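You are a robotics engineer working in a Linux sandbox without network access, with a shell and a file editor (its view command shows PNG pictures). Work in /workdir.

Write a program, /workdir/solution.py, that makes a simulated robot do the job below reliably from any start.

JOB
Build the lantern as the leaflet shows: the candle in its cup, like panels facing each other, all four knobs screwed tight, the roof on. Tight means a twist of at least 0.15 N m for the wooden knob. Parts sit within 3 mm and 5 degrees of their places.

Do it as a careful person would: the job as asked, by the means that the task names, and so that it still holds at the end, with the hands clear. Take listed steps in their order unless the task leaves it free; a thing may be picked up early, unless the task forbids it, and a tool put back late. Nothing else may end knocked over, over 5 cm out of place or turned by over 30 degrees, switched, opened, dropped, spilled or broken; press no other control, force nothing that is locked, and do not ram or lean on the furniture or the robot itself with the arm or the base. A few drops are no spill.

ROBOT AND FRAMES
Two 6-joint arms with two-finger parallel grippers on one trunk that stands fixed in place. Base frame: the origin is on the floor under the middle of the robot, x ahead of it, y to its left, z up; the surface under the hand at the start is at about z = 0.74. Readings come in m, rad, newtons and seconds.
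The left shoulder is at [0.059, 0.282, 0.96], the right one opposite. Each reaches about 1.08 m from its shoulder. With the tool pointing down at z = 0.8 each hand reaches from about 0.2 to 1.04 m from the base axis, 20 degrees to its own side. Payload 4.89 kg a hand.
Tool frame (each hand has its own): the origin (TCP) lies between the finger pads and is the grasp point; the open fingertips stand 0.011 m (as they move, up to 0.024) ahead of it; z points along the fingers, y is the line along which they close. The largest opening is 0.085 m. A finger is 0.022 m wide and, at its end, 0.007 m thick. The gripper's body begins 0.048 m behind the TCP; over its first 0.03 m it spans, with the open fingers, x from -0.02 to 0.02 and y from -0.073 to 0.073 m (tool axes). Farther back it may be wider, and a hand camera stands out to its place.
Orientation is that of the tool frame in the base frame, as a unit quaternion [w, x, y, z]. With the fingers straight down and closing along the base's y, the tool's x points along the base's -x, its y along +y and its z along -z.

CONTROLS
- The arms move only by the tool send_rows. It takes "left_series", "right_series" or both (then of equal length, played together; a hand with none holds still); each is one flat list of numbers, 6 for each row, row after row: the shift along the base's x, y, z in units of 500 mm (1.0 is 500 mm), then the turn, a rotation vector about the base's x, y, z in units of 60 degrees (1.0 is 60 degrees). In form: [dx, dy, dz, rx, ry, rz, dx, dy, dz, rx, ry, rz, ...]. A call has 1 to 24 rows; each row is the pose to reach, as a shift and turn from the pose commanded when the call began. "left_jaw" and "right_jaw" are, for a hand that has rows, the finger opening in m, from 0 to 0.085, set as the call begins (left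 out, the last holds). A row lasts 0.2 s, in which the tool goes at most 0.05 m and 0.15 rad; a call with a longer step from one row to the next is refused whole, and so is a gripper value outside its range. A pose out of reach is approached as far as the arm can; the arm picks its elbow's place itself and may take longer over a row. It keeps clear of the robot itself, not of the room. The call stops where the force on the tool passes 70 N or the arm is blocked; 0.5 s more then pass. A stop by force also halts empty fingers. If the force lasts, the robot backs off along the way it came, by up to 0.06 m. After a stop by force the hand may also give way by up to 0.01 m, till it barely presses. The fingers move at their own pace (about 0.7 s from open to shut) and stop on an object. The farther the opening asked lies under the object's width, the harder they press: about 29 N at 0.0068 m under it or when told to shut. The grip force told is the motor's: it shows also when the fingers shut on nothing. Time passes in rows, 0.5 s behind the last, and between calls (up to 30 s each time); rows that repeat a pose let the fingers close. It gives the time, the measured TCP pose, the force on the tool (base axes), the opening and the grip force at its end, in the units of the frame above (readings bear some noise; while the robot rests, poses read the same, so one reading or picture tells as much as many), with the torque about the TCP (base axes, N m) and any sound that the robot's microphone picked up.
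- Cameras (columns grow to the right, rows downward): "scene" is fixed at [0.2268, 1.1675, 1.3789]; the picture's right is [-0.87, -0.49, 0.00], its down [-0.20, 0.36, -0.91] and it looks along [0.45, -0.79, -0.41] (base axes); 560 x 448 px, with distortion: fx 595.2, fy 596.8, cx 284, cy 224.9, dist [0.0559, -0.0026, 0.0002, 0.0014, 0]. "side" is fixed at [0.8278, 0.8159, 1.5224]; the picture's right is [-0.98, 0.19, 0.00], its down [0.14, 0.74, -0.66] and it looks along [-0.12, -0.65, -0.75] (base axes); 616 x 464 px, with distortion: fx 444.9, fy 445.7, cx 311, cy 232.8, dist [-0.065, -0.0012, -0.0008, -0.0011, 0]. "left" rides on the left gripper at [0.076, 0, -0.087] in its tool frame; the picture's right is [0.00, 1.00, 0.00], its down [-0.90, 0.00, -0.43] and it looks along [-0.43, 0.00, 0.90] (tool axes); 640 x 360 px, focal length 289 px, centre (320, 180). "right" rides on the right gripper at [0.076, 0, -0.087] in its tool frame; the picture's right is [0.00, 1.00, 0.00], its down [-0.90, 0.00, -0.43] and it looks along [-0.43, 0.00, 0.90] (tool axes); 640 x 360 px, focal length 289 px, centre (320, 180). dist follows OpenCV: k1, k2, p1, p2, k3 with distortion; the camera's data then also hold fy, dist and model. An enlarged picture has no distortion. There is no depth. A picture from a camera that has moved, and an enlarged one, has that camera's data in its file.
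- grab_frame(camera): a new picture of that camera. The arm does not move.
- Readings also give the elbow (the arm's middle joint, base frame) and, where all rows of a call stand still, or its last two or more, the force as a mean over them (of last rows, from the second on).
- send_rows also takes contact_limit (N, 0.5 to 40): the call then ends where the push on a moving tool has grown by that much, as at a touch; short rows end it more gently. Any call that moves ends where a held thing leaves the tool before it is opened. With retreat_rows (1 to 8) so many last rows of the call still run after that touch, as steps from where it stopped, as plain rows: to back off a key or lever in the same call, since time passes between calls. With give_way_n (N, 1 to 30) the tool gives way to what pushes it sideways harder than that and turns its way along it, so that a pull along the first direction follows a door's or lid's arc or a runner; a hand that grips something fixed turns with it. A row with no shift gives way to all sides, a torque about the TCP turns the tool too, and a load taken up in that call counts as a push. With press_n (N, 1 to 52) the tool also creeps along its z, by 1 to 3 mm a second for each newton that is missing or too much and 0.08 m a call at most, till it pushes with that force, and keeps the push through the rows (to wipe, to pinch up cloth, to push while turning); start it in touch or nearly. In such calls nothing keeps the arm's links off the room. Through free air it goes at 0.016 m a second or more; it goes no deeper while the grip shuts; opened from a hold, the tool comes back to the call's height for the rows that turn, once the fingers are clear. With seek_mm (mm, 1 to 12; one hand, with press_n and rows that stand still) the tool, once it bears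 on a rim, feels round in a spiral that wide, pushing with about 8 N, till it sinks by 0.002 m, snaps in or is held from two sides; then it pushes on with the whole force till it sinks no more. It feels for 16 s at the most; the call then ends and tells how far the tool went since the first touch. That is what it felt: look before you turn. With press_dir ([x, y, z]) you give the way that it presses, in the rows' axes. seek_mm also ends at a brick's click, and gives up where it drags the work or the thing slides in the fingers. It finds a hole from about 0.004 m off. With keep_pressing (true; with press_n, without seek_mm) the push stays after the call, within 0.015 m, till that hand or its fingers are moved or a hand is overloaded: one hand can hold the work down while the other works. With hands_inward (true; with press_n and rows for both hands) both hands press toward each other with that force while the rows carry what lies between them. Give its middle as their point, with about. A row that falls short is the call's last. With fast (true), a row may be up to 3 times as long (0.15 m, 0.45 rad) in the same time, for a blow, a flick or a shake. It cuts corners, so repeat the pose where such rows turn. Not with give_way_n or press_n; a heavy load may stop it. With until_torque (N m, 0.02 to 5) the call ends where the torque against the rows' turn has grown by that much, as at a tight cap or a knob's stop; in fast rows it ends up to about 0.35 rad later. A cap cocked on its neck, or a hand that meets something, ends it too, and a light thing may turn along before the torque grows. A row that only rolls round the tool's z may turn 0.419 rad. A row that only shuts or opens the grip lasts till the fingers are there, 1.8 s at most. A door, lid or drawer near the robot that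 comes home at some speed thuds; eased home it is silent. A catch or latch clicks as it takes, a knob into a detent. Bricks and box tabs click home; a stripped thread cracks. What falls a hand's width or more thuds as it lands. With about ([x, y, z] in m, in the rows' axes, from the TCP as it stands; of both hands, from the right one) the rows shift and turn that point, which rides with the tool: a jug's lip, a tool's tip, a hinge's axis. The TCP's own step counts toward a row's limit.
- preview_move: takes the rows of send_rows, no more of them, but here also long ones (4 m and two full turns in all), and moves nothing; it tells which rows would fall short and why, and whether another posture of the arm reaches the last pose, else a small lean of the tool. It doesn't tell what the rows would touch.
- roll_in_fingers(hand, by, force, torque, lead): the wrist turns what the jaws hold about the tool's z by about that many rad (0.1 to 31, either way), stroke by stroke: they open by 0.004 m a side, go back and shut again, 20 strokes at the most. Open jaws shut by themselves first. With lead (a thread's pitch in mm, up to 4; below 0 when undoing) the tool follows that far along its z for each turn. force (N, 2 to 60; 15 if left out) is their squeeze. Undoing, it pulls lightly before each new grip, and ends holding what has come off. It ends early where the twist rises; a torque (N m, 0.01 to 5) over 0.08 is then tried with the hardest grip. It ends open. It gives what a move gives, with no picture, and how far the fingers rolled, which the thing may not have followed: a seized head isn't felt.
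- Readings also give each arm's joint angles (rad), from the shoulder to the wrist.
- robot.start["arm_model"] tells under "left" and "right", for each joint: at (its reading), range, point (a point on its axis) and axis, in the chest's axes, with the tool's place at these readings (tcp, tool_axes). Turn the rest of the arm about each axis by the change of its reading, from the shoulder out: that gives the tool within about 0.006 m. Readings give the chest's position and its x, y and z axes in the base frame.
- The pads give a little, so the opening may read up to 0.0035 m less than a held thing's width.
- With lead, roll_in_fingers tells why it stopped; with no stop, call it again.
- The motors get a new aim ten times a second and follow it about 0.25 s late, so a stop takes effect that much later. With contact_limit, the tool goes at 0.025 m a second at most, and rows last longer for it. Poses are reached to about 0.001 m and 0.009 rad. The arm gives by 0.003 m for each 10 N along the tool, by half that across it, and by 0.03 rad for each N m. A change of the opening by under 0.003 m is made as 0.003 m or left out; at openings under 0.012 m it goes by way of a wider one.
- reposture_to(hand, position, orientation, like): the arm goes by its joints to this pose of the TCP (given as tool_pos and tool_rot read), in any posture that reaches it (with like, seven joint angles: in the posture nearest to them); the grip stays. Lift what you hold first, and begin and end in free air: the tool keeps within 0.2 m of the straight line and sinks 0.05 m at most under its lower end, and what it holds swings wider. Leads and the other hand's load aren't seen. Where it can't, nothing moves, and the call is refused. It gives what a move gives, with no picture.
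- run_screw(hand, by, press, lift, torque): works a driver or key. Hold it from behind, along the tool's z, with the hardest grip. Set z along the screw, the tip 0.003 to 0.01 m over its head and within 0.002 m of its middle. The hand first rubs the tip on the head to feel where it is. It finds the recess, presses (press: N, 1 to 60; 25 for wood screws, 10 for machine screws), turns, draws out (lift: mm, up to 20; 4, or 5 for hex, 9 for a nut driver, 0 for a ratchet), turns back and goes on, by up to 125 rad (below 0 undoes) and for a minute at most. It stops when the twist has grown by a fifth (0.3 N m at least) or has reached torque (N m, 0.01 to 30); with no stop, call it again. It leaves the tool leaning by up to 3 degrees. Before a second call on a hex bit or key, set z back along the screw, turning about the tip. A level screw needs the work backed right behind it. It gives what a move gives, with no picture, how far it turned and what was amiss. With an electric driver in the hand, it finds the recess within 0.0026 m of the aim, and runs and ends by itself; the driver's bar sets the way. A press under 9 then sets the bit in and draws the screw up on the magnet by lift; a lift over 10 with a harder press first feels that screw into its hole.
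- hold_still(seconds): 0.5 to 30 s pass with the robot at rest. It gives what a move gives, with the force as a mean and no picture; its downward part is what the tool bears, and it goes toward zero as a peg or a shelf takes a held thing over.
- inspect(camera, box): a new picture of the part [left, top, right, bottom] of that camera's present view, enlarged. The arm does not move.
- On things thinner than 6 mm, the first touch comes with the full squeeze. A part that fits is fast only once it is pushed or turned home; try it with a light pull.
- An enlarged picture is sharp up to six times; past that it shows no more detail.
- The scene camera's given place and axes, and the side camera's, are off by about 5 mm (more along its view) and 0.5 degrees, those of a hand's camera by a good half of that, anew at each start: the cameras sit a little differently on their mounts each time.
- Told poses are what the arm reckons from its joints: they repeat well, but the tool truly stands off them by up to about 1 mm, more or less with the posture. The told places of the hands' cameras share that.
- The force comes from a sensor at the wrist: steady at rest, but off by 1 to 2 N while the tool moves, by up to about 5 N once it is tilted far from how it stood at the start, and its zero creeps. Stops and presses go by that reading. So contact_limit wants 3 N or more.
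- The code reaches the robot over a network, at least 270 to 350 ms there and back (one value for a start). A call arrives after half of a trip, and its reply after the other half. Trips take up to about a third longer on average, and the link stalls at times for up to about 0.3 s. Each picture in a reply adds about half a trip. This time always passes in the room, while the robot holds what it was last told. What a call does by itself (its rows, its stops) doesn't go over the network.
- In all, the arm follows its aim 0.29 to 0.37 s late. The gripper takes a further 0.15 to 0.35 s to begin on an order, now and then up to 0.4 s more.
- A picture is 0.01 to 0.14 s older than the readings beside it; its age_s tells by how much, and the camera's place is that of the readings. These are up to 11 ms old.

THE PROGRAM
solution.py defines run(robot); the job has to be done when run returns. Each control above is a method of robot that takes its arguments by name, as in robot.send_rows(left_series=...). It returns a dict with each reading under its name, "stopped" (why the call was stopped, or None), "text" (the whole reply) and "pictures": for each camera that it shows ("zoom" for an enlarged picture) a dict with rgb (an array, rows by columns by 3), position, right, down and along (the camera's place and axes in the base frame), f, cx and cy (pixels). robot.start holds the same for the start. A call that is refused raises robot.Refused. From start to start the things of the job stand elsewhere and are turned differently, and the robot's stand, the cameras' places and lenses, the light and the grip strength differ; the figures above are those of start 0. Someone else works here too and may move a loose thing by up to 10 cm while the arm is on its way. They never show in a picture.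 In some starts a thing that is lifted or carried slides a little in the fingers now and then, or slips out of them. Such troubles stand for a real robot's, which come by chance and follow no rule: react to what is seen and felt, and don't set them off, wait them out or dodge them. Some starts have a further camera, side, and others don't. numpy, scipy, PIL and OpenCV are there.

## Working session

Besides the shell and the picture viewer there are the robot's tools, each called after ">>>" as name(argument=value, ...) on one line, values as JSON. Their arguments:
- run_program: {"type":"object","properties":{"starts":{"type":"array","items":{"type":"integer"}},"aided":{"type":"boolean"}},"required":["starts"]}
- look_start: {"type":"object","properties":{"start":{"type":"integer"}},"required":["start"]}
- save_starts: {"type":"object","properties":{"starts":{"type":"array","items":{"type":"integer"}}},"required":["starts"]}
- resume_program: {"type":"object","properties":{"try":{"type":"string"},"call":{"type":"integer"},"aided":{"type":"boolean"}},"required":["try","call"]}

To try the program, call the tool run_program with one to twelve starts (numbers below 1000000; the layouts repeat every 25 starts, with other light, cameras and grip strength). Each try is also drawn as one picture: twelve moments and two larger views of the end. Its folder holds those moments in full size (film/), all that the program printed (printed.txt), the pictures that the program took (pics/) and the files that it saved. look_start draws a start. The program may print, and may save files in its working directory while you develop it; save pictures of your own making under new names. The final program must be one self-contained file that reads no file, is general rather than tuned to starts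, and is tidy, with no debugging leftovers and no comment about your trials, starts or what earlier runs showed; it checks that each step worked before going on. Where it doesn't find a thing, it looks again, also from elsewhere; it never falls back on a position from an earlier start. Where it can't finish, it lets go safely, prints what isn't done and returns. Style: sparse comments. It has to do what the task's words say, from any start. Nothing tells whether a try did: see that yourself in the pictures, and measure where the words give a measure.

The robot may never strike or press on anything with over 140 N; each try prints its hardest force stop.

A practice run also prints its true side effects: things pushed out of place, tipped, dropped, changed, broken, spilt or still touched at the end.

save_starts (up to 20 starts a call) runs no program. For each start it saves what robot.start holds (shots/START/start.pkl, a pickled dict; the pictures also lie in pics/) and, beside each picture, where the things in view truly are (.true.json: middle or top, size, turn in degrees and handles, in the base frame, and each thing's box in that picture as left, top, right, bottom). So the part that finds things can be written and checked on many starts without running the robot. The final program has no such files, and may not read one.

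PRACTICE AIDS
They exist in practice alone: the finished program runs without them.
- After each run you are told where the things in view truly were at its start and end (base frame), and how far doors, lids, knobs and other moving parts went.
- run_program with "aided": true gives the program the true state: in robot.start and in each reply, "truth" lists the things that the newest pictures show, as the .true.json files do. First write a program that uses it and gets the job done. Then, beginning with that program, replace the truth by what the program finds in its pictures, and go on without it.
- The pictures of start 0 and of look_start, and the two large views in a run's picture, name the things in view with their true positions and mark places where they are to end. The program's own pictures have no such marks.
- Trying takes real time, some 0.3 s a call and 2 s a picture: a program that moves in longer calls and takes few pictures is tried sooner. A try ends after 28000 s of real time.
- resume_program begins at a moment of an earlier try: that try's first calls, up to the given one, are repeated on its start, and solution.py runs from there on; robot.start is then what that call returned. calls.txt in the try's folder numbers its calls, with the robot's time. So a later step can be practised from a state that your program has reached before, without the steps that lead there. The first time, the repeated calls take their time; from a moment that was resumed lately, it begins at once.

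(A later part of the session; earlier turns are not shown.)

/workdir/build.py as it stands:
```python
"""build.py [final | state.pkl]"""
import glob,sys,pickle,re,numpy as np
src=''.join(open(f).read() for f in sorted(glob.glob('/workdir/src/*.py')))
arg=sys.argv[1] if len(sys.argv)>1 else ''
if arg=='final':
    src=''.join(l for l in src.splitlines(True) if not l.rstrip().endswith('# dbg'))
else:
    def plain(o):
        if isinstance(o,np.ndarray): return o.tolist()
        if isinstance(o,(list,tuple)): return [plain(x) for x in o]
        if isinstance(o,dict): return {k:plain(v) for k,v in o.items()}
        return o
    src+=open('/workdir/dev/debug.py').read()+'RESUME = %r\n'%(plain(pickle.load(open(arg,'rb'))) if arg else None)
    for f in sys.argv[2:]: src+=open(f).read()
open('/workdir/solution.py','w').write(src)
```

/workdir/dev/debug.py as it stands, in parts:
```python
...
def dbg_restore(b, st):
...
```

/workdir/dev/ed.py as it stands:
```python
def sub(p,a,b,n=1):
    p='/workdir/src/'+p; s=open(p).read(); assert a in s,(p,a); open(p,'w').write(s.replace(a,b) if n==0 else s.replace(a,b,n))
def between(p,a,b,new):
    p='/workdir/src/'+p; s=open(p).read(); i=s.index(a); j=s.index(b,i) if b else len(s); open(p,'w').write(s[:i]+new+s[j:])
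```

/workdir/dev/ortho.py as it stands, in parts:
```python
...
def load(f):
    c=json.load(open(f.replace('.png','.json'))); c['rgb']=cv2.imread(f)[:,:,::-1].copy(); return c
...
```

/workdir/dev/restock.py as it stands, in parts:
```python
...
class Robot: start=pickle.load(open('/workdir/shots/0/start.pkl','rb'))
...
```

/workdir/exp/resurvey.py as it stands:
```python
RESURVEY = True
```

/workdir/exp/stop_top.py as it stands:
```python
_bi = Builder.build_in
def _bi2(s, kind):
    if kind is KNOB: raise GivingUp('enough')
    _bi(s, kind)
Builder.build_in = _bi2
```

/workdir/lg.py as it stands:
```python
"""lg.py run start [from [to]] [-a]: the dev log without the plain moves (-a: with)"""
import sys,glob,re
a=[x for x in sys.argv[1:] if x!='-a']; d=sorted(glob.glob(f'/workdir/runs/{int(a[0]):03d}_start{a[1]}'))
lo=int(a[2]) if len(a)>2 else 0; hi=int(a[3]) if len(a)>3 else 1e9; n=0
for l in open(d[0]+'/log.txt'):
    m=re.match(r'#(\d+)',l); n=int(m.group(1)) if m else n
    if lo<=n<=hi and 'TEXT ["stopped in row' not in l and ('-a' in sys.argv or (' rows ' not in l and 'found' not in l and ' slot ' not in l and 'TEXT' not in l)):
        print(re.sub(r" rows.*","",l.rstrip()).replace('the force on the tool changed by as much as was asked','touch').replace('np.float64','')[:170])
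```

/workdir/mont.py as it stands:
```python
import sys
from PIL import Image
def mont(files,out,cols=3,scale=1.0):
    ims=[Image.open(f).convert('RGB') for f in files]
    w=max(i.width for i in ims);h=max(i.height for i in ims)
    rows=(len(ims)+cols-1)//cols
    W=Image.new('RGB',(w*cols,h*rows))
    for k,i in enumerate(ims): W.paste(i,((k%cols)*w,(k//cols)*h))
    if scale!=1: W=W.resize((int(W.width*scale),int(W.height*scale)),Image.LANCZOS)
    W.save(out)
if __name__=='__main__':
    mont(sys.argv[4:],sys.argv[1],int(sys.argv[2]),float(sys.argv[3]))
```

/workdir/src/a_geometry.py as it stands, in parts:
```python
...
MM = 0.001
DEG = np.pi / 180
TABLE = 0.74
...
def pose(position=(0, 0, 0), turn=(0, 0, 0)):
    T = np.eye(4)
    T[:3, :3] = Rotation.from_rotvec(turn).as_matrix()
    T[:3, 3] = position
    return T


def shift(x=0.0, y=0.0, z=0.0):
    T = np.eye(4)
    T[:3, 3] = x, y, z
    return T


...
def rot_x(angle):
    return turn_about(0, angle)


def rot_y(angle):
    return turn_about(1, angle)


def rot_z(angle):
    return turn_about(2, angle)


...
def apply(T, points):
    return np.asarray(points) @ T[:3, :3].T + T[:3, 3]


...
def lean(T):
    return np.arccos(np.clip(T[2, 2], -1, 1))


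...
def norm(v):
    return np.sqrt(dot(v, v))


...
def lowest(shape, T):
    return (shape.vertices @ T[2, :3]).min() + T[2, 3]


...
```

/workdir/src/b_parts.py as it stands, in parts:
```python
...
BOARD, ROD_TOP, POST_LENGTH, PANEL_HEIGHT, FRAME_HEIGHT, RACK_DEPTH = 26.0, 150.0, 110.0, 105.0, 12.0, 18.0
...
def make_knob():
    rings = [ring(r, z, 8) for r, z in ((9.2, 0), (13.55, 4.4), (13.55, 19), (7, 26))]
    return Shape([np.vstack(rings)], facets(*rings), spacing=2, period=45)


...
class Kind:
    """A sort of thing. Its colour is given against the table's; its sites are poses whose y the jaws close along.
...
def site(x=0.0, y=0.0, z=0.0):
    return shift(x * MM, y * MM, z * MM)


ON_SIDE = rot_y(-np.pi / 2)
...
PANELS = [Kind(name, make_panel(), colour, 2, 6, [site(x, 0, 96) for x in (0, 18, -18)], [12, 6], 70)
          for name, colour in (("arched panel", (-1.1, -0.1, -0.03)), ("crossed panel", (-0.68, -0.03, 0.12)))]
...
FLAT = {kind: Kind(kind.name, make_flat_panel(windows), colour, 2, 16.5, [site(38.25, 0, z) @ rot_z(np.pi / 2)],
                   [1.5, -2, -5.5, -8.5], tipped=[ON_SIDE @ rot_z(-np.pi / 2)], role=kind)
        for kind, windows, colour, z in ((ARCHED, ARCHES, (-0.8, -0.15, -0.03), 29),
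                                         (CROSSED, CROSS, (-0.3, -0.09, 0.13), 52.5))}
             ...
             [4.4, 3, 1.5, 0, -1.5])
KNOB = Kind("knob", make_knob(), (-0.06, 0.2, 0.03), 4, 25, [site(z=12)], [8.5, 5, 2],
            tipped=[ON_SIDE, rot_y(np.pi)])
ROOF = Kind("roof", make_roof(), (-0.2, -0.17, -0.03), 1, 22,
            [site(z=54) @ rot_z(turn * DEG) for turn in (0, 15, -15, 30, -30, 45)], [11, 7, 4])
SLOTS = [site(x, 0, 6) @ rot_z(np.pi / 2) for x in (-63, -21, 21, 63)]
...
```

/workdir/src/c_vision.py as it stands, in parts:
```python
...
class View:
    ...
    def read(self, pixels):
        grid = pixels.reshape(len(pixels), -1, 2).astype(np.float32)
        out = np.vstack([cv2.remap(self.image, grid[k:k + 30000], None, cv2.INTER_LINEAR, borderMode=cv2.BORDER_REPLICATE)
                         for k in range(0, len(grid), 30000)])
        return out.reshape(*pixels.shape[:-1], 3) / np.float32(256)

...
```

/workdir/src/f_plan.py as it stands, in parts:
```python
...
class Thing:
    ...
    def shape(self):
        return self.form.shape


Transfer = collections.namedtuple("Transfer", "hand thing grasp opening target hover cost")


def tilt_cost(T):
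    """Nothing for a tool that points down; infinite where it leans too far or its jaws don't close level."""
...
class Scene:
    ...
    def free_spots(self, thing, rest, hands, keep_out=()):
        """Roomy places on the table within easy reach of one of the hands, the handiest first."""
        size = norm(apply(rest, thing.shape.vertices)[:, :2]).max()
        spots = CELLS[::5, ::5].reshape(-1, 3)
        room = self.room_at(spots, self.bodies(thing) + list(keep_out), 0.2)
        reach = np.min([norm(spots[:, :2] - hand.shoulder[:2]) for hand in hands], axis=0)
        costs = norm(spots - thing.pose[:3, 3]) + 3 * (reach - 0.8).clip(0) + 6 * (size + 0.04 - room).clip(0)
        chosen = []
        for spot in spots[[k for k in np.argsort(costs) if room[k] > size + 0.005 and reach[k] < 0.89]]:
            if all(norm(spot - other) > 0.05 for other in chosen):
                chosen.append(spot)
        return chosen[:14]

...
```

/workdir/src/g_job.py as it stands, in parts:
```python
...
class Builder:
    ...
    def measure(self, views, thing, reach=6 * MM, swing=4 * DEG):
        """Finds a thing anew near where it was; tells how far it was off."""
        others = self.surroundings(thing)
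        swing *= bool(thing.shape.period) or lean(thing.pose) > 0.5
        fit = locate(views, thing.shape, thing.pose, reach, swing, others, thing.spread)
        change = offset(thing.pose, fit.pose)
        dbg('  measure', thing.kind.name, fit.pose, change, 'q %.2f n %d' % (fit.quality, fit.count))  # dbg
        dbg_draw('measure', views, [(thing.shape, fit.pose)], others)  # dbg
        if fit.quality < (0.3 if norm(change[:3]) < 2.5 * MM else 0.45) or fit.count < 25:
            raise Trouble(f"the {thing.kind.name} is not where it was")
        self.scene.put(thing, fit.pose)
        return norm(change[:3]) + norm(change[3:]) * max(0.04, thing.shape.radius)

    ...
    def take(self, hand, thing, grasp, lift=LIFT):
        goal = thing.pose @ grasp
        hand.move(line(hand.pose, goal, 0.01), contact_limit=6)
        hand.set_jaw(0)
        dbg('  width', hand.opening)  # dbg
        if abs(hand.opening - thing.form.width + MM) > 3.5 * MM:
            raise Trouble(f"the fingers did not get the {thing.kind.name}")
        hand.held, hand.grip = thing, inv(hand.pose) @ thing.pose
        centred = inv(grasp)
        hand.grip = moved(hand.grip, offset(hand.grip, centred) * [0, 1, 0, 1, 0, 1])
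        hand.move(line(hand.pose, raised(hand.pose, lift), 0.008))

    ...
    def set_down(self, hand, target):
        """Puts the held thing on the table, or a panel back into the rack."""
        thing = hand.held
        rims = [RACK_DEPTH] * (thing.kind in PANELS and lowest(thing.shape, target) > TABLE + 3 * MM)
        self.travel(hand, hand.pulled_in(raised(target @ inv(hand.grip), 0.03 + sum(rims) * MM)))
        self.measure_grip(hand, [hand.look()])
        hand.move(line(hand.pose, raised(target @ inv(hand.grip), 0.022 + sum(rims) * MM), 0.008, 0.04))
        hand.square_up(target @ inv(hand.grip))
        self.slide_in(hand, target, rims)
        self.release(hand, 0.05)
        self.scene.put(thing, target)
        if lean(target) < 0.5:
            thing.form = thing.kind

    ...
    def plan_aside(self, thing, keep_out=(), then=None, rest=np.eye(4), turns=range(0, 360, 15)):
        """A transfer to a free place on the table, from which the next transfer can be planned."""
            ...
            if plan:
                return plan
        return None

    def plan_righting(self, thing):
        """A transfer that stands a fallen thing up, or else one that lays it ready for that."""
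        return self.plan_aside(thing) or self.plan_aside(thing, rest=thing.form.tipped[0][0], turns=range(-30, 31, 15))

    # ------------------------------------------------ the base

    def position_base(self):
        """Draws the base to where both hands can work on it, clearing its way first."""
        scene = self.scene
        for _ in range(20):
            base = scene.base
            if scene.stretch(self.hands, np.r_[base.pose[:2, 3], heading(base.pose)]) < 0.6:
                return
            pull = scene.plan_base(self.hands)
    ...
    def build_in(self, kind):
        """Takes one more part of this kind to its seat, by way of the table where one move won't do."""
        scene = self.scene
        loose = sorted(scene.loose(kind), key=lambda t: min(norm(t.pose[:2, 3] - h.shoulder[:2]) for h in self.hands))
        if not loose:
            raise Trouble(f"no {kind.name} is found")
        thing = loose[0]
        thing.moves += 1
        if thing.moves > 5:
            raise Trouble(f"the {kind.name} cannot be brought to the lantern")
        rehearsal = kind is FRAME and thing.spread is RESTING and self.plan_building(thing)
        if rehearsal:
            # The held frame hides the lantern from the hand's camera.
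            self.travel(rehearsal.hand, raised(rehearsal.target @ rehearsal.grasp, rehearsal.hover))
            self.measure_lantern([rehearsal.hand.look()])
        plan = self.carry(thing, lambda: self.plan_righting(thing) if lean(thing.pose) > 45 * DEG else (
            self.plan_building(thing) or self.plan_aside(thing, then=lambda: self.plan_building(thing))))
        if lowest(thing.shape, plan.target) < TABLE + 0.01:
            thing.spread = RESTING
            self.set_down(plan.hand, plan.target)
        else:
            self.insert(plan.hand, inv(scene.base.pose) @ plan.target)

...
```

>>> resume_program(try="runs/017_start27", call=250)

```text
start 27: the program ran to its end; ended at 697 s after 43 calls; force stops 0; side effects: ln panel1 is still touched; picture: runs/022_start27/film.png
truly, at the start (base frame, m): lantern base middle [0.917, 0.08, 0.815], turned 168.0 degrees; candle cup middle [0.668, -0.286, 0.749], turned -2.0 degrees; flameless candle middle [0.718, -0.061, 0.778], turned -159.0 degrees; corner post middle [0.91, 0.353, 0.795], turned -88.0 degrees; corner post middle [0.689, 0.455, 0.795], turned -86.0 degrees; corner post middle [0.818, 0.424, 0.795], turned -111.0 degrees; corner post middle [1.01, 0.481, 0.795], turned -82.0 degrees; arched panel middle [0.762, 0.265, 0.799], turned -90.0 degrees; crossed panel middle [0.804, 0.265, 0.799], turned -90.0 degrees; arched panel middle [0.846, 0.265, 0.799], turned -90.0 degrees; crossed panel middle [0.888, 0.265, 0.799], turned -90.0 degrees; top frame middle [0.947, -0.188, 0.746], turned 153.0 degrees; lantern roof middle [0.899, -0.363, 0.771], turned 179.0 degrees; wooden knob middle [0.666, -0.397, 0.753], turned -111.0 degrees; wooden knob middle [0.958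, -0.476, 0.753], turned -16.0 degrees; wooden knob middle [0.768, -0.256, 0.753], turned -168.0 degrees
truly, at the end (base frame, m): lantern base middle [0.7, 0.074, 0.815], turned -158.0 degrees; candle cup middle [0.7, 0.073, 0.771], turned 5.0 degrees; flameless candle middle [0.7, 0.073, 0.804], turned -152.0 degrees; corner post middle [0.771, 0.043, 0.817], turned -69.0 degrees; corner post middle [0.73, 0.143, 0.817], turned -68.0 degrees; corner post middle [0.63, 0.103, 0.817], turned -159.0 degrees; corner post middle [0.67, 0.004, 0.817], turned -158.0 degrees; arched panel middle [0.68, 0.123, 0.819], turned 22.0 degrees; crossed panel middle [0.629, 0.311, 0.768], turned 61.0 degrees; arched panel middle [0.722, 0.024, 0.819], turned -159.0 degrees; crossed panel middle [0.888, 0.265, 0.799], turned -90.0 degrees; top frame middle [0.947, -0.188, 0.746], turned 153.0 degrees; lantern roof middle [0.899, -0.363, 0.771], turned 179.0 degrees; wooden knob middle [0.666, -0.397, 0.753], turned -111.0 degrees; wooden knob middle [0.958, -0.476, 0.753], turned -16.0 degrees; wooden knob middle [0.768, -0.256, 0.753], turned -168.0 degrees
TypeError: can't multiply sequence by non-int of type 'numpy.bool'
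```

```bash
cd /workdir && python3 - <<'E'
exec(open('dev/ed.py').read())
sub('g_job.py','''rims = [RACK_DEPTH] * (thing.kind in PANELS and lowest(thing.shape, target) > TABLE + 3 * MM)''','''rims = [RACK_DEPTH] if thing.kind in PANELS and lowest(thing.shape, target) > TABLE + 3 * MM else []''')
E
python3 lg.py 22 27 280 | grep -v "^ \|Trace" | tail; python3 build.py runs/017_start27/state0239.pkl exp/resurvey.py exp/stop_top.py
```

```text
#281   width 0.0152
TypeError: can't multiply sequence by non-int of type 'numpy.bool'
```

>>> resume_program(try="runs/017_start27", call=250)

```text
start 27: the program ran to its end; ended at 877 s after 119 calls; force stops 0; side effects: none; picture: runs/023_start27/film.png
truly, at the start (base frame, m): lantern base middle [0.917, 0.08, 0.815], turned 168.0 degrees; candle cup middle [0.668, -0.286, 0.749], turned -2.0 degrees; flameless candle middle [0.718, -0.061, 0.778], turned -159.0 degrees; corner post middle [0.91, 0.353, 0.795], turned -88.0 degrees; corner post middle [0.689, 0.455, 0.795], turned -86.0 degrees; corner post middle [0.818, 0.424, 0.795], turned -111.0 degrees; corner post middle [1.01, 0.481, 0.795], turned -82.0 degrees; arched panel middle [0.762, 0.265, 0.799], turned -90.0 degrees; crossed panel middle [0.804, 0.265, 0.799], turned -90.0 degrees; arched panel middle [0.846, 0.265, 0.799], turned -90.0 degrees; crossed panel middle [0.888, 0.265, 0.799], turned -90.0 degrees; top frame middle [0.947, -0.188, 0.746], turned 153.0 degrees; lantern roof middle [0.899, -0.363, 0.771], turned 179.0 degrees; wooden knob middle [0.666, -0.397, 0.753], turned -111.0 degrees; wooden knob middle [0.958, -0.476, 0.753], turned -16.0 degrees; wooden knob middle [0.768, -0.256, 0.753], turned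 -168.0 degrees
truly, at the end (base frame, m): lantern base middle [0.7, 0.074, 0.815], turned -158.0 degrees; candle cup middle [0.7, 0.073, 0.771], turned 5.0 degrees; flameless candle middle [0.7, 0.073, 0.804], turned -152.0 degrees; corner post middle [0.771, 0.043, 0.817], turned -68.0 degrees; corner post middle [0.73, 0.143, 0.817], turned -68.0 degrees; corner post middle [0.63, 0.103, 0.817], turned -159.0 degrees; corner post middle [0.67, 0.004, 0.817], turned -158.0 degrees; arched panel middle [0.68, 0.123, 0.819], turned 22.0 degrees; crossed panel middle [0.651, 0.053, 0.819], turned 112.0 degrees; arched panel middle [0.722, 0.024, 0.819], turned -159.0 degrees; crossed panel middle [0.751, 0.094, 0.819], turned -67.0 degrees; top frame middle [0.701, 0.073, 0.878], turned -158.0 degrees; lantern roof middle [0.899, -0.363, 0.771], turned 179.0 degrees; wooden knob middle [0.666, -0.397, 0.753], turned -111.0 degrees; wooden knob middle [0.958, -0.476, 0.753], turned -16.0 degrees; wooden knob middle [0.768, -0.256, 0.753], turned -168.0 degrees
Giving up: enough
Not done: a knob is not built in; a roof is not built in
```

```bash
cd /workdir && python3 lg.py 23 27 275 345 | cut -c1-160
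```

```text
#276   lantern (699.6 72.6 740.7|112.1 t0.1) <0.36 -0.42 0.46|0.06 -0.08 0.22> q 0.58 n 8061
#276   check crossed panel <0.71 -1.85 14.44|0.17 -0.00 -0.82> q 0.37 0.37 n 203
#276   check crossed panel <1.59 1.33 14.76|-0.18 0.03 -0.09> q 0.24 0.24 n 261
#276 ===== crossed panel cpu 11 rss 191
#276 plan crossed panel left (634.6 350.8 768.8|150.3 t30.0) -> (690.1 433.7 807.5|-165.0 t120.0) 3.14
#279   measure crossed panel (674.5 285.1 743.1|-119.3 t90.0) <0.34 1.03 0.15|0.00 -0.01 0.43> q 0.44 n 171
#281   width 0.0152
#287   grip crossed panel <-9.56 -0.11 0.97|-0.18 -3.04 -0.38> q 0.47 0.47 n 130
#290   lowered <-0.12 0.02 0.36|-0.09 0.33 -0.14>
#293 ===== crossed panel cpu 13 rss 289
#293 plan crossed panel left (675.0 390.0 848.5|105.0 t0.0) -> (649.5 52.5 875.2|112.1 t0.1) 0.07
#295   measure crossed panel (675.0 386.9 740.0|-75.4 t0.0) <0.00 -3.12 -0.04|-0.01 -0.02 -0.39> q 0.74 n 83
#297   width 0.006
#305   grip crossed panel <0.09 0.10 -0.74|-0.07 -0.21 0.06> q 0.82 0.82 n 96
#305   lantern (700.0 73.0 740.2|112.0 t0.0) <0.39 0.40 -0.50|0.09 0.00 -0.03> q 0.62 n 1318
#305   near <-0.11 0.40 -0.02|-0.00 -0.02 0.02> q 0.63 n 174
#307   over <-0.05 -0.05 109.30|0.23 -0.11 0.22>
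#308   probe [0. 0. 0.] below rim 10.9 ok
#310   lowered <0.61 -0.25 0.70|0.07 -0.15 0.22>
#314   lantern (700.1 73.3 740.2|111.9 t0.1) <0.17 0.30 0.00|0.06 -0.02 -0.10> q 0.58 n 1455
#314   check crossed panel <-0.04 0.67 0.66|-0.04 -0.02 0.22> q 0.76 0.51 n 40
#314 ===== crossed panel cpu 14 rss 289
#314 plan crossed panel left (887.6 264.0 853.7|90.2 t0.1) -> (750.3 93.3 874.7|111.9 t0.1) 0.05
#316   measure crossed panel (888.0 263.5 744.9|90.1 t0.1) <0.40 -0.58 -0.33|0.01 0.00 -0.13> q 0.69 n 71
#318   width 0.0055
#325   grip crossed panel <1.05 0.10 -1.96|-0.07 -0.33 0.05> q 0.83 0.79 n 102
#325   lantern (699.7 73.1 740.0|111.9 t0.1) <-0.43 -0.17 -0.24|0.01 -0.07 -0.03> q 0.60 n 1225
#325   near <0.24 0.04 0.18|0.03 -0.02 0.45> q 0.81 n 172
#327   over <0.32 0.27 109.37|-0.28 0.02 0.19>
#328   probe [0. 0. 0.] below rim 10.3 ok
#330   lowered <0.32 0.57 0.27|-0.28 0.02 0.19>
#334   lantern (699.7 73.5 740.5|111.9 t0.1) <-0.01 0.41 0.50|0.04 0.03 0.03> q 0.58 n 1366
#334   check crossed panel <0.41 0.01 -1.22|0.20 0.11 0.61> q 0.94 0.49 n 36
#334 ===== top frame cpu 16 rss 289
#338   lantern (700.3 72.9 740.9|112.0 t0.0) <0.60 -0.68 0.45|-0.13 0.05 0.02> q 0.56 n 1358
#338 plan top frame right (922.7 -236.3 764.3|153.4 t0.1) -> (720.5 22.8 896.7|-158.0 t0.0) 0.01
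#340   measure top frame (946.5 -188.0 741.3|63.4 t0.1) <-0.38 0.11 0.89|-0.03 -0.01 0.02> q 0.73 n 284
#342   width 0.042
```

```bash
cd /workdir; python3 lg.py 17 29 474 590 -a | grep -v "rows\|TEXT\| [LR] (\|standing\|check" | cut -c1-150 | head -50; python3 mont.py m1.png 3 0.8 runs/017_start29/d05[2-6]*_{measure,grip}.jpg
```

```text
#474   lantern (675.3 114.0 741.5|40.9 t0.2) <-0.28 -0.71 0.08|-0.06 0.03 0.05> q 0.45 n 654
#474 ===== knob cpu 163 rss 336
#474 plan knob right (910.2 -91.5 767.2|-159.1 t0.0) -> (681.2 190.7 912.8|-139.1 t0.2) 0.53
#476   measure knob (909.7 -91.5 740.0|21.3 t0.0) <-0.46 -0.05 0.34|0.00 -0.01 0.37> q 0.61 n 149
#478   width 0.0248
#482 INJECT knob (694.3 183.9 916.7|40.3 t0.2)
#484 SETBACK the knob slipped out of the fingers
#523   lantern (674.6 115.7 740.4|41.1 t0.1) <-0.79 1.78 -1.13|0.19 -0.04 0.16> q 0.45 n 3223
#523   found knob (900.2 20.3 739.2|16.3 t0.0) on_lantern 0.45
#523   found knob (900.2 20.3 739.2|16.3 t0.0) toppled 0.45
#523   found knob (900.2 20.3 739.2|16.3 t0.0) perched 0.45
#523   found knob (793.7 161.5 752.5|-174.3 t90.0) perched 0.3
#523 ===== knob cpu 175 rss 336
#523 plan knob left (792.7 161.5 771.6|179.8 t30.0) -> (835.4 201.0 771.6|-150.0 t30.0) 2.73
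#526   measure knob (794.7 161.7 752.6|-134.4 t90.0) <1.00 0.20 0.06|0.00 0.00 0.31> q 0.59 n 112
#528   width 0.0248
#532   grip knob <-0.01 -0.11 -1.36|-0.05 0.03 -0.04> q 0.64 0.62 n 90
#535   lowered <0.96 0.55 1.23|-0.36 0.07 0.36>
#537 ===== knob cpu 178 rss 336
#537 plan knob left (827.6 196.5 767.9|-150.0 t7.5) -> (828.0 195.0 767.9|180.0 t7.5) 0.4
#539   measure knob (835.8 201.4 752.5|-138.1 t90.0) <-0.44 -0.13 -0.04|0.00 -0.00 -0.05> q 0.50 n 145
#541   width 0.0248
#544   grip knob <0.07 0.10 -2.16|0.16 0.21 -0.19> q 0.67 0.69 n 112
#547   lowered <0.35 0.40 1.08|-0.02 -0.19 0.08>
#549 ===== knob cpu 180 rss 336
#549 plan knob left (826.0 195.0 768.0|180.0 t0.0) -> (826.0 195.0 768.0|180.0 t0.0) 0.07
#551   measure knob (838.0 195.3 752.6|151.8 t90.0) <0.03 0.29 0.10|-0.00 -0.00 0.02> q 0.50 n 145
#553   width 0.0252
#556   grip knob <-0.29 0.42 -1.26|0.20 0.13 -0.54> q 0.62 0.61 n 103
#560   lowered <0.01 0.05 1.03|0.04 0.24 -0.03>
#562 ===== knob cpu 181 rss 336
#562 plan knob left (826.0 195.0 768.0|180.0 t0.0) -> (826.0 195.0 768.0|180.0 t0.0) 0.07
#564   measure knob (838.0 193.8 752.6|-175.0 t90.0) <-0.02 -1.21 0.11|0.00 -0.00 -1.08> q 0.46 n 145
#566   width 0.0252
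#569   grip knob <-0.33 -0.23 -1.79|-0.12 0.10 -0.03> q 0.60 0.58 n 103
#572   lowered <0.53 0.27 1.01|0.12 0.09 0.03>
#574 ===== knob cpu 182 rss 336
#574 plan knob left (826.0 195.0 768.0|180.0 t0.0) -> (826.0 195.0 768.0|180.0 t0.0) 0.07
#576   measure knob (838.7 195.5 752.6|-99.2 t90.0) <0.67 0.48 0.09|0.00 -0.00 0.44> q 0.50 n 145
#578   width 0.0252
#581   grip knob <-0.14 -0.39 -1.04|-0.19 0.11 0.32> q 0.59 0.59 n 103
#584   lowered <0.00 -0.09 0.93|0.18 0.11 0.14>
#586 ===== knob cpu 184 rss 336
#586 SETBACK the knob cannot be brought to the lantern
```

View /workdir/m1.png

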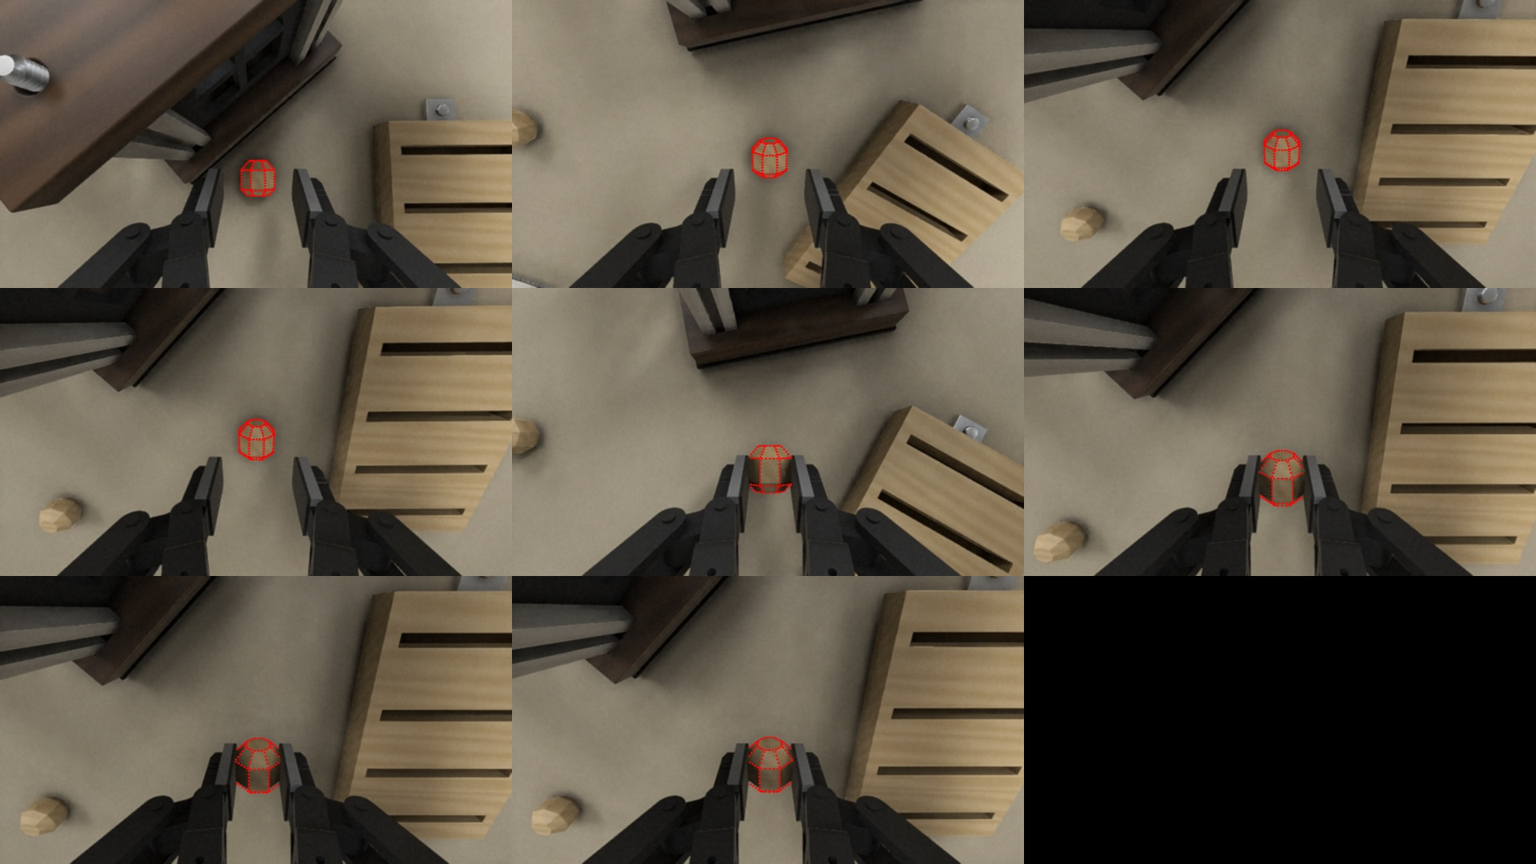

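```bash
cd /workdir && python3 - <<'E'
exec(open('dev/ed.py').read())
between('g_job.py','    def plan_righting(self','    # ------------------------------------------------ the base','''    def plan_righting(self, thing):
        """A transfer that stands a fallen thing up, or else one that lays it ready for that."""
        def standing_up():
            x, y, _ = apply(thing.pose, thing.shape.middle)
            targets = [shift(x, y, TABLE) @ rot_z(turn * DEG) for turn in range(0, 360, 15)]
            return self.scene.plan(self.hands, thing, targets, 0.03, patience=50)

        plan = self.plan_aside(thing)
        for turn in (0, 45, -45, 90, -90):
            plan = plan or self.plan_aside(thing, then=standing_up, rest=thing.form.tipped[0][0], turns=[turn])
        return plan

''')
sub('f_plan.py','''        costs = norm(spots - thing.pose[:3, 3]) + 3 * (reach - 0.8).clip(0) + 6 * (size + 0.04 - room).clip(0)
''','''        wanted = size + (0.1 if thing.fallen else 0.04)
        costs = norm(spots - thing.pose[:3, 3]) + 3 * (reach - 0.8).clip(0) + 6 * (wanted - room).clip(0)
''')
sub('f_plan.py','''        return self.form.shape

''','''        return self.form.shape

    @property
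    def fallen(self):
        return lean(self.pose) > 45 * DEG

''')
sub('g_job.py','if lean(thing.pose) > 45 * DEG else (','if thing.fallen else (')
sub('g_job.py','or lean(thing.pose) > 0.5','or thing.fallen')
sub('g_job.py','''        if lean(target) < 0.5:
''','''        if not thing.fallen:
''')
sub('b_parts.py','''4, 25, [site(z=12)], [8.5, 5, 2],
            tipped=''','''4, 25, [site(z=12), site(z=13) @ rot_x(np.pi / 2)],
            [8.5, 5, 2], tipped=''')
E
cat > dev/right.py <<'E'
"""right.py RUN STATE_N : plan the righting of the fallen thing in a saved state, step by step"""
exec(open('/workdir/dev/restock.py').read().split("if __name__")[0])
b=Builder(Robot()); dbg_restore(b,pickle.load(open(f'/workdir/runs/{sys.argv[1]}/state{int(sys.argv[2]):04d}.pkl','rb')))
def dbg(*a): print(*map(_fmt,a))
for t in b.scene.things:
    if t.fallen:
        if t.kind in PANELS: t.form=FLAT[t.kind]
        for k in range(4):
            t0=time.process_time(); p=b.plan_righting(t)
            if not p: print('none','%.0fs'%(time.process_time()-t0)); break
            dbg(t.kind.name,p.hand.name,t.pose,t.pose@p.grasp,'->',p.target,p.target@p.grasp,'%.2f %.0fs'%(p.cost,time.process_time()-t0)); t.pose=p.target
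            if not t.fallen: break
E
python3 dev/right.py 017_start25 497; python3 dev/right.py 017_start29 523;  python3 dev/right.py 017_start26 156
```

```text
none 16s
knob left (793.7 161.5 752.5|-174.3 t90.0) (780.8 172.5 771.6|89.8 t30.0) -> (808.0 -90.0 752.5|0.0 t90.0) (795.0 -79.0 771.6|90.0 t30.0) 2.39 1s
knob right (808.0 -90.0 752.5|0.0 t90.0) (780.4 -90.0 768.1|180.0 t45.0) -> (795.0 -90.0 740.0|-60.0 t0.0) (802.8 -103.5 767.6|120.0 t45.0) 2.95 0s
candle right (707.1 -244.0 761.0|-82.5 t90.0) (701.0 -196.8 768.4|-82.6 t37.5) -> (765.0 -300.0 740.0|180.0 t0.0) (757.7 -300.0 787.6|-180.0 t52.5) 2.48 0s
```

```bash
cd /workdir && python3 - <<'E'
exec(open('dev/ed.py').read())
between('b_parts.py','KNOB = Kind(','ROOF = Kind','''KNOB = Kind("knob", make_knob(), (-0.06, 0.2, 0.03), 4, 25,
            [site(z=12) @ rot_x(turn * DEG) for turn in (0, 90, 22, -22, 68, -68, 45, -45)] + [site(z=12) @ rot_z(22 * DEG)],
            [8.5, 5, 2], tipped=[ON_SIDE, rot_y(np.pi)])
''')
sub('g_job.py','''if abs(hand.opening - thing.form.width + MM) > 3.5 * MM:''','''if not -4.5 * MM < hand.opening - thing.form.width < (5 if thing.fallen else 2.5) * MM:''')
E
time python3 dev/right.py 017_start25 497;  python3 lg.py 17 26 114 184 -a | grep -v "TEXT\|standing" | sed 's/ rows.*//' | awk -F'[# ]' '$2<120 || $2>=156' | cut -c1-150 | head -70
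```

```text
knob right (771.8 -50.6 753.7|48.7 t90.0) (784.4 -57.2 771.1|-79.2 t37.5) -> (763.0 -315.0 752.5|0.0 t90.0) (756.0 -302.6 770.0|68.0 t37.5) 3.36 4s
knob right (763.0 -315.0 752.5|0.0 t90.0) (735.4 -315.0 768.1|180.0 t45.0) -> (750.0 -315.0 740.0|-30.0 t0.0) (763.5 -322.8 767.6|150.0 t45.0) 2.94 0s
#114 R (817.1 -168.1 961.7|-164.1 t0.1) w41.9 F[-0.2, -0.1, -0.8] T[0.01, -0.05, 0.02]
#115 R (843.3 -132.3 962.3|-164.1 t0.2) w41.9 F[0.1, -0.1, -0.4] T[0.03, 0.02, 0.01]
#116 R (843.1 -133.5 961.4|-163.8 t12.4) w41.9 F[-0.1, 0.0, -0.1] T[-0.01, -0.02, 0.0]
#116 INJECT candle (830.9 -133.8 911.1|0.9 t12.5)
#117 R (843.0 -133.2 961.9|-163.8 t12.4) w54.7 F[0.0, 0.2, 0.5] T[-0.03, -0.02, 0.01]
#118 SETBACK the candle slipped out of the fingers
#119 R (449.6 -420.2 1100.0|-179.8 t0.2) w0.0 F[-0.2, 0.0, -0.1] T[0.02, -0.02, 0.01]
#156   lantern (733.2 -12.8 739.9|62.1 t0.2) <0.23 0.47 -0.52|0.06 0.15 -0.03> q 0.60 n 4121
#156   slot arched panel (811.4 115.1 746.1|90.2 t0.1) 0.56 0.85
#156   slot crossed panel (853.8 115.2 745.9|90.1 t0.1) 0.61 0.71
#156   slot arched panel (896.0 115.2 745.6|89.9 t0.1) 0.58 0.51
#156   slot crossed panel (937.6 114.1 746.2|90.2 t0.1) 0.47 0.65
#156   slot arched panel (811.4 115.1 746.1|90.2 t0.1) 0.56 0.85
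#156   slot crossed panel (853.8 115.2 745.9|90.1 t0.1) 0.61 0.71
#156   slot arched panel (896.0 115.2 745.6|89.9 t0.1) 0.58 0.51
#156   slot crossed panel (937.6 114.1 746.2|90.2 t0.1) 0.47 0.65
#156   check candle <0.02 -0.33 -1.35|-0.00 -0.01 0.00> q 0.30 0.25 n 262
#156   found knob (814.0 -460.6 739.8|22.8 t0.0) on_lantern 0.51
#156   found candle (707.1 -244.0 761.0|-82.5 t90.0) toppled 0.63
#156   found candle (707.1 -244.0 761.0|-82.5 t90.0) perched 0.63
#156 ===== candle cpu 62 rss 302
#156 plan candle right (701.0 -196.8 768.4|-82.6 t37.5) -> (697.7 -240.0 787.6|-180.0 t52.5) 2.47
#157 R (701.0 -196.6 863.0|-82.8 t37.3) w58.4 F[-0.6, 1.3, 1.3] T[-0.05, -0.09, 0.02]
#158 R (701.2 -196.4 832.2|-82.5 t37.5) w58.4 F[-0.8, 1.3, 1.1] T[-0.06, -0.13, 0.05]
#159   measure candle (707.7 -243.9 761.9|-82.5 t90.0) <0.60 0.04 0.89|0.01 0.00 0.05> q 0.80 n 72
#160 R (702.4 -196.3 768.7|-82.5 t37.5) w58.4 F[-0.2, 0.9, 1.5] T[0.02, -0.04, 0.0]
#161 R (702.4 -196.2 769.0|-82.4 t37.4) w41.6 F[-0.2, 0.8, 1.0] T[-0.01, -0.07, 0.02]
#161   width 0.0416
#162 R (702.3 -196.1 793.8|-82.4 t37.4) w41.6 F[-0.5, 1.0, -0.5] T[-0.09, -0.09, 0.01]
#163 R (703.8 -201.6 915.9|-106.9 t30.5) w41.6 F[-0.2, 1.2, 0.0] T[-0.09, -0.04, -0.03]
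#164 R (701.6 -222.8 904.9|-135.1 t29.6) w41.6 F[0.4, 1.2, -0.3] T[-0.12, 0.06, -0.07]
#165 R (698.0 -240.1 959.0|-179.6 t52.5) w41.6 F[0.8, 0.2, -1.7] T[0.04, 0.0, -0.03]
#166 R (698.1 -239.8 817.1|179.5 t52.8) w41.6 F[0.5, 0.7, -1.0] T[-0.02, 0.04, -0.08]
#167   grip candle <-0.51 0.05 1.61|0.10 -0.14 -0.13> q 0.71 0.71 n 54
#168 R (696.8 -240.0 810.7|179.7 t52.5) w41.6 F[0.8, 0.4, -1.0] T[0.02, 0.08, -0.03]
#169 R (696.8 -239.8 810.5|-179.9 t52.5) w41.6 F[0.4, 0.3, -1.3] T[0.04, 0.0, -0.01]
#170 R (696.8 -239.9 810.4|-179.9 t52.1) w41.6 F[0.4, 0.1, -1.2] T[0.05, 0.03, 0.0]
#171 R (697.1 -240.0 804.6|-179.9 t52.4) w41.6 F[1.0, 0.4, -0.4] T[0.03, 0.01, -0.02] STOP[stopped in row 3 (right hand): touch; the commanded pose no
#171   lowered <0.60 0.12 15.99|-0.11 0.04 0.15>
#172 R (696.9 -239.9 806.6|-179.8 t52.4) w41.6 F[0.5, 0.5, -1.4] T[0.01, -0.02, -0.04]
#173 R (697.5 -240.0 804.7|-179.9 t52.4) w41.6 F[0.7, 0.2, 0.5] T[0.06, 0.06, 0.01] STOP[stopped in row 3 (right hand): touch; the commanded pose now 
#173   lowered <1.00 0.12 16.09|-0.11 0.04 0.15>
#174 R (696.7 -240.0 806.6|-179.8 t52.4) w41.6 F[0.8, 0.2, -1.7] T[0.04, 0.0, -0.01]
#175 R (696.6 -239.7 804.5|-179.9 t52.4) w41.6 F[0.5, 0.6, -0.4] T[0.04, 0.05, -0.03] STOP[stopped in row 3 (right hand): touch; the commanded pose no
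#175   lowered <0.10 0.42 15.89|-0.11 0.04 0.15>
#176 R (696.5 -240.1 806.3|-179.8 t52.6) w41.6 F[1.1, 0.1, -1.5] T[0.05, 0.04, 0.0]
#177 R (696.1 -239.7 804.7|-179.7 t52.6) w41.6 F[0.5, 0.5, 0.6] T[0.03, 0.01, -0.04] STOP[stopped in row 3 (right hand): touch; the commanded pose now
#177   lowered <-0.18 0.39 16.12|-0.16 -0.22 0.26>
#178 R (695.2 -240.5 806.0|179.8 t52.3) w41.6 F[0.4, 0.4, -1.5] T[0.02, -0.01, -0.03]
#179 R (695.2 -240.5 806.1|179.8 t52.3) w51.5 F[0.3, 0.4, -0.9] T[0.02, -0.02, -0.03]
#180 R (694.5 -240.2 856.2|179.8 t52.2) w51.5 F[0.8, 0.6, -1.3] T[0.01, -0.04, -0.08]
#180 ===== candle cpu 63 rss 338
#180 plan candle right (705.0 -240.0 791.2|180.0 t0.0) -> (733.5 -12.8 817.1|-162.9 t0.2) 0.0
#181 R (705.7 -239.6 866.4|-179.8 t0.2) w58.4 F[0.3, 1.0, -0.3] T[-0.13, 0.06, 0.0]
#182   measure candle (701.1 -234.0 739.9|180.0 t0.0) <-3.91 6.05 -0.06|-0.00 -0.00 -0.00> q 0.03 n 90
#182 SETBACK the candle is not where it was
#183 R (705.8 -239.5 866.3|-179.8 t0.2) w68.5 F[0.2, 0.7, -0.6] T[-0.1, 0.04, 0.0]
#184 R (705.4 -239.7 933.8|-179.8 t0.3) w68.5 F[0.1, 0.4, -0.6] T[-0.05, 0.02, 0.0]
real	0m4.256s
user	0m5.471s
sys	0m0.079s
```

```bash
cd /workdir && ls && wc -l src/*.py && cat build.py
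```

```text
build.py
dev
exp
lay.py
lg.py
m1.png
m2.png
mont.py
pics
runs
shots
sm.py
solution.py
src
src_016
start0
  229 src/a_geometry.py
  190 src/b_parts.py
  289 src/c_vision.py
  131 src/d_search.py
  165 src/e_arm.py
  324 src/f_plan.py
  599 src/g_job.py
 1927 total
"""build.py [final | state.pkl]"""
import glob,sys,pickle,re,numpy as np
src=''.join(open(f).read() for f in sorted(glob.glob('/workdir/src/*.py')))
arg=sys.argv[1] if len(sys.argv)>1 else ''
if arg=='final':
    src=''.join(l for l in src.splitlines(True) if not l.rstrip().endswith('# dbg'))
else:
    def plain(o):
        if isinstance(o,np.ndarray): return o.tolist()
        if isinstance(o,(list,tuple)): return [plain(x) for x in o]
        if isinstance(o,dict): return {k:plain(v) for k,v in o.items()}
        return o
    src+=open('/workdir/dev/debug.py').read()+'RESUME = %r\n'%(plain(pickle.load(open(arg,'rb'))) if arg else None)
    for f in sys.argv[2:]: src+=open(f).read()
open('/workdir/solution.py','w').write(src)
```

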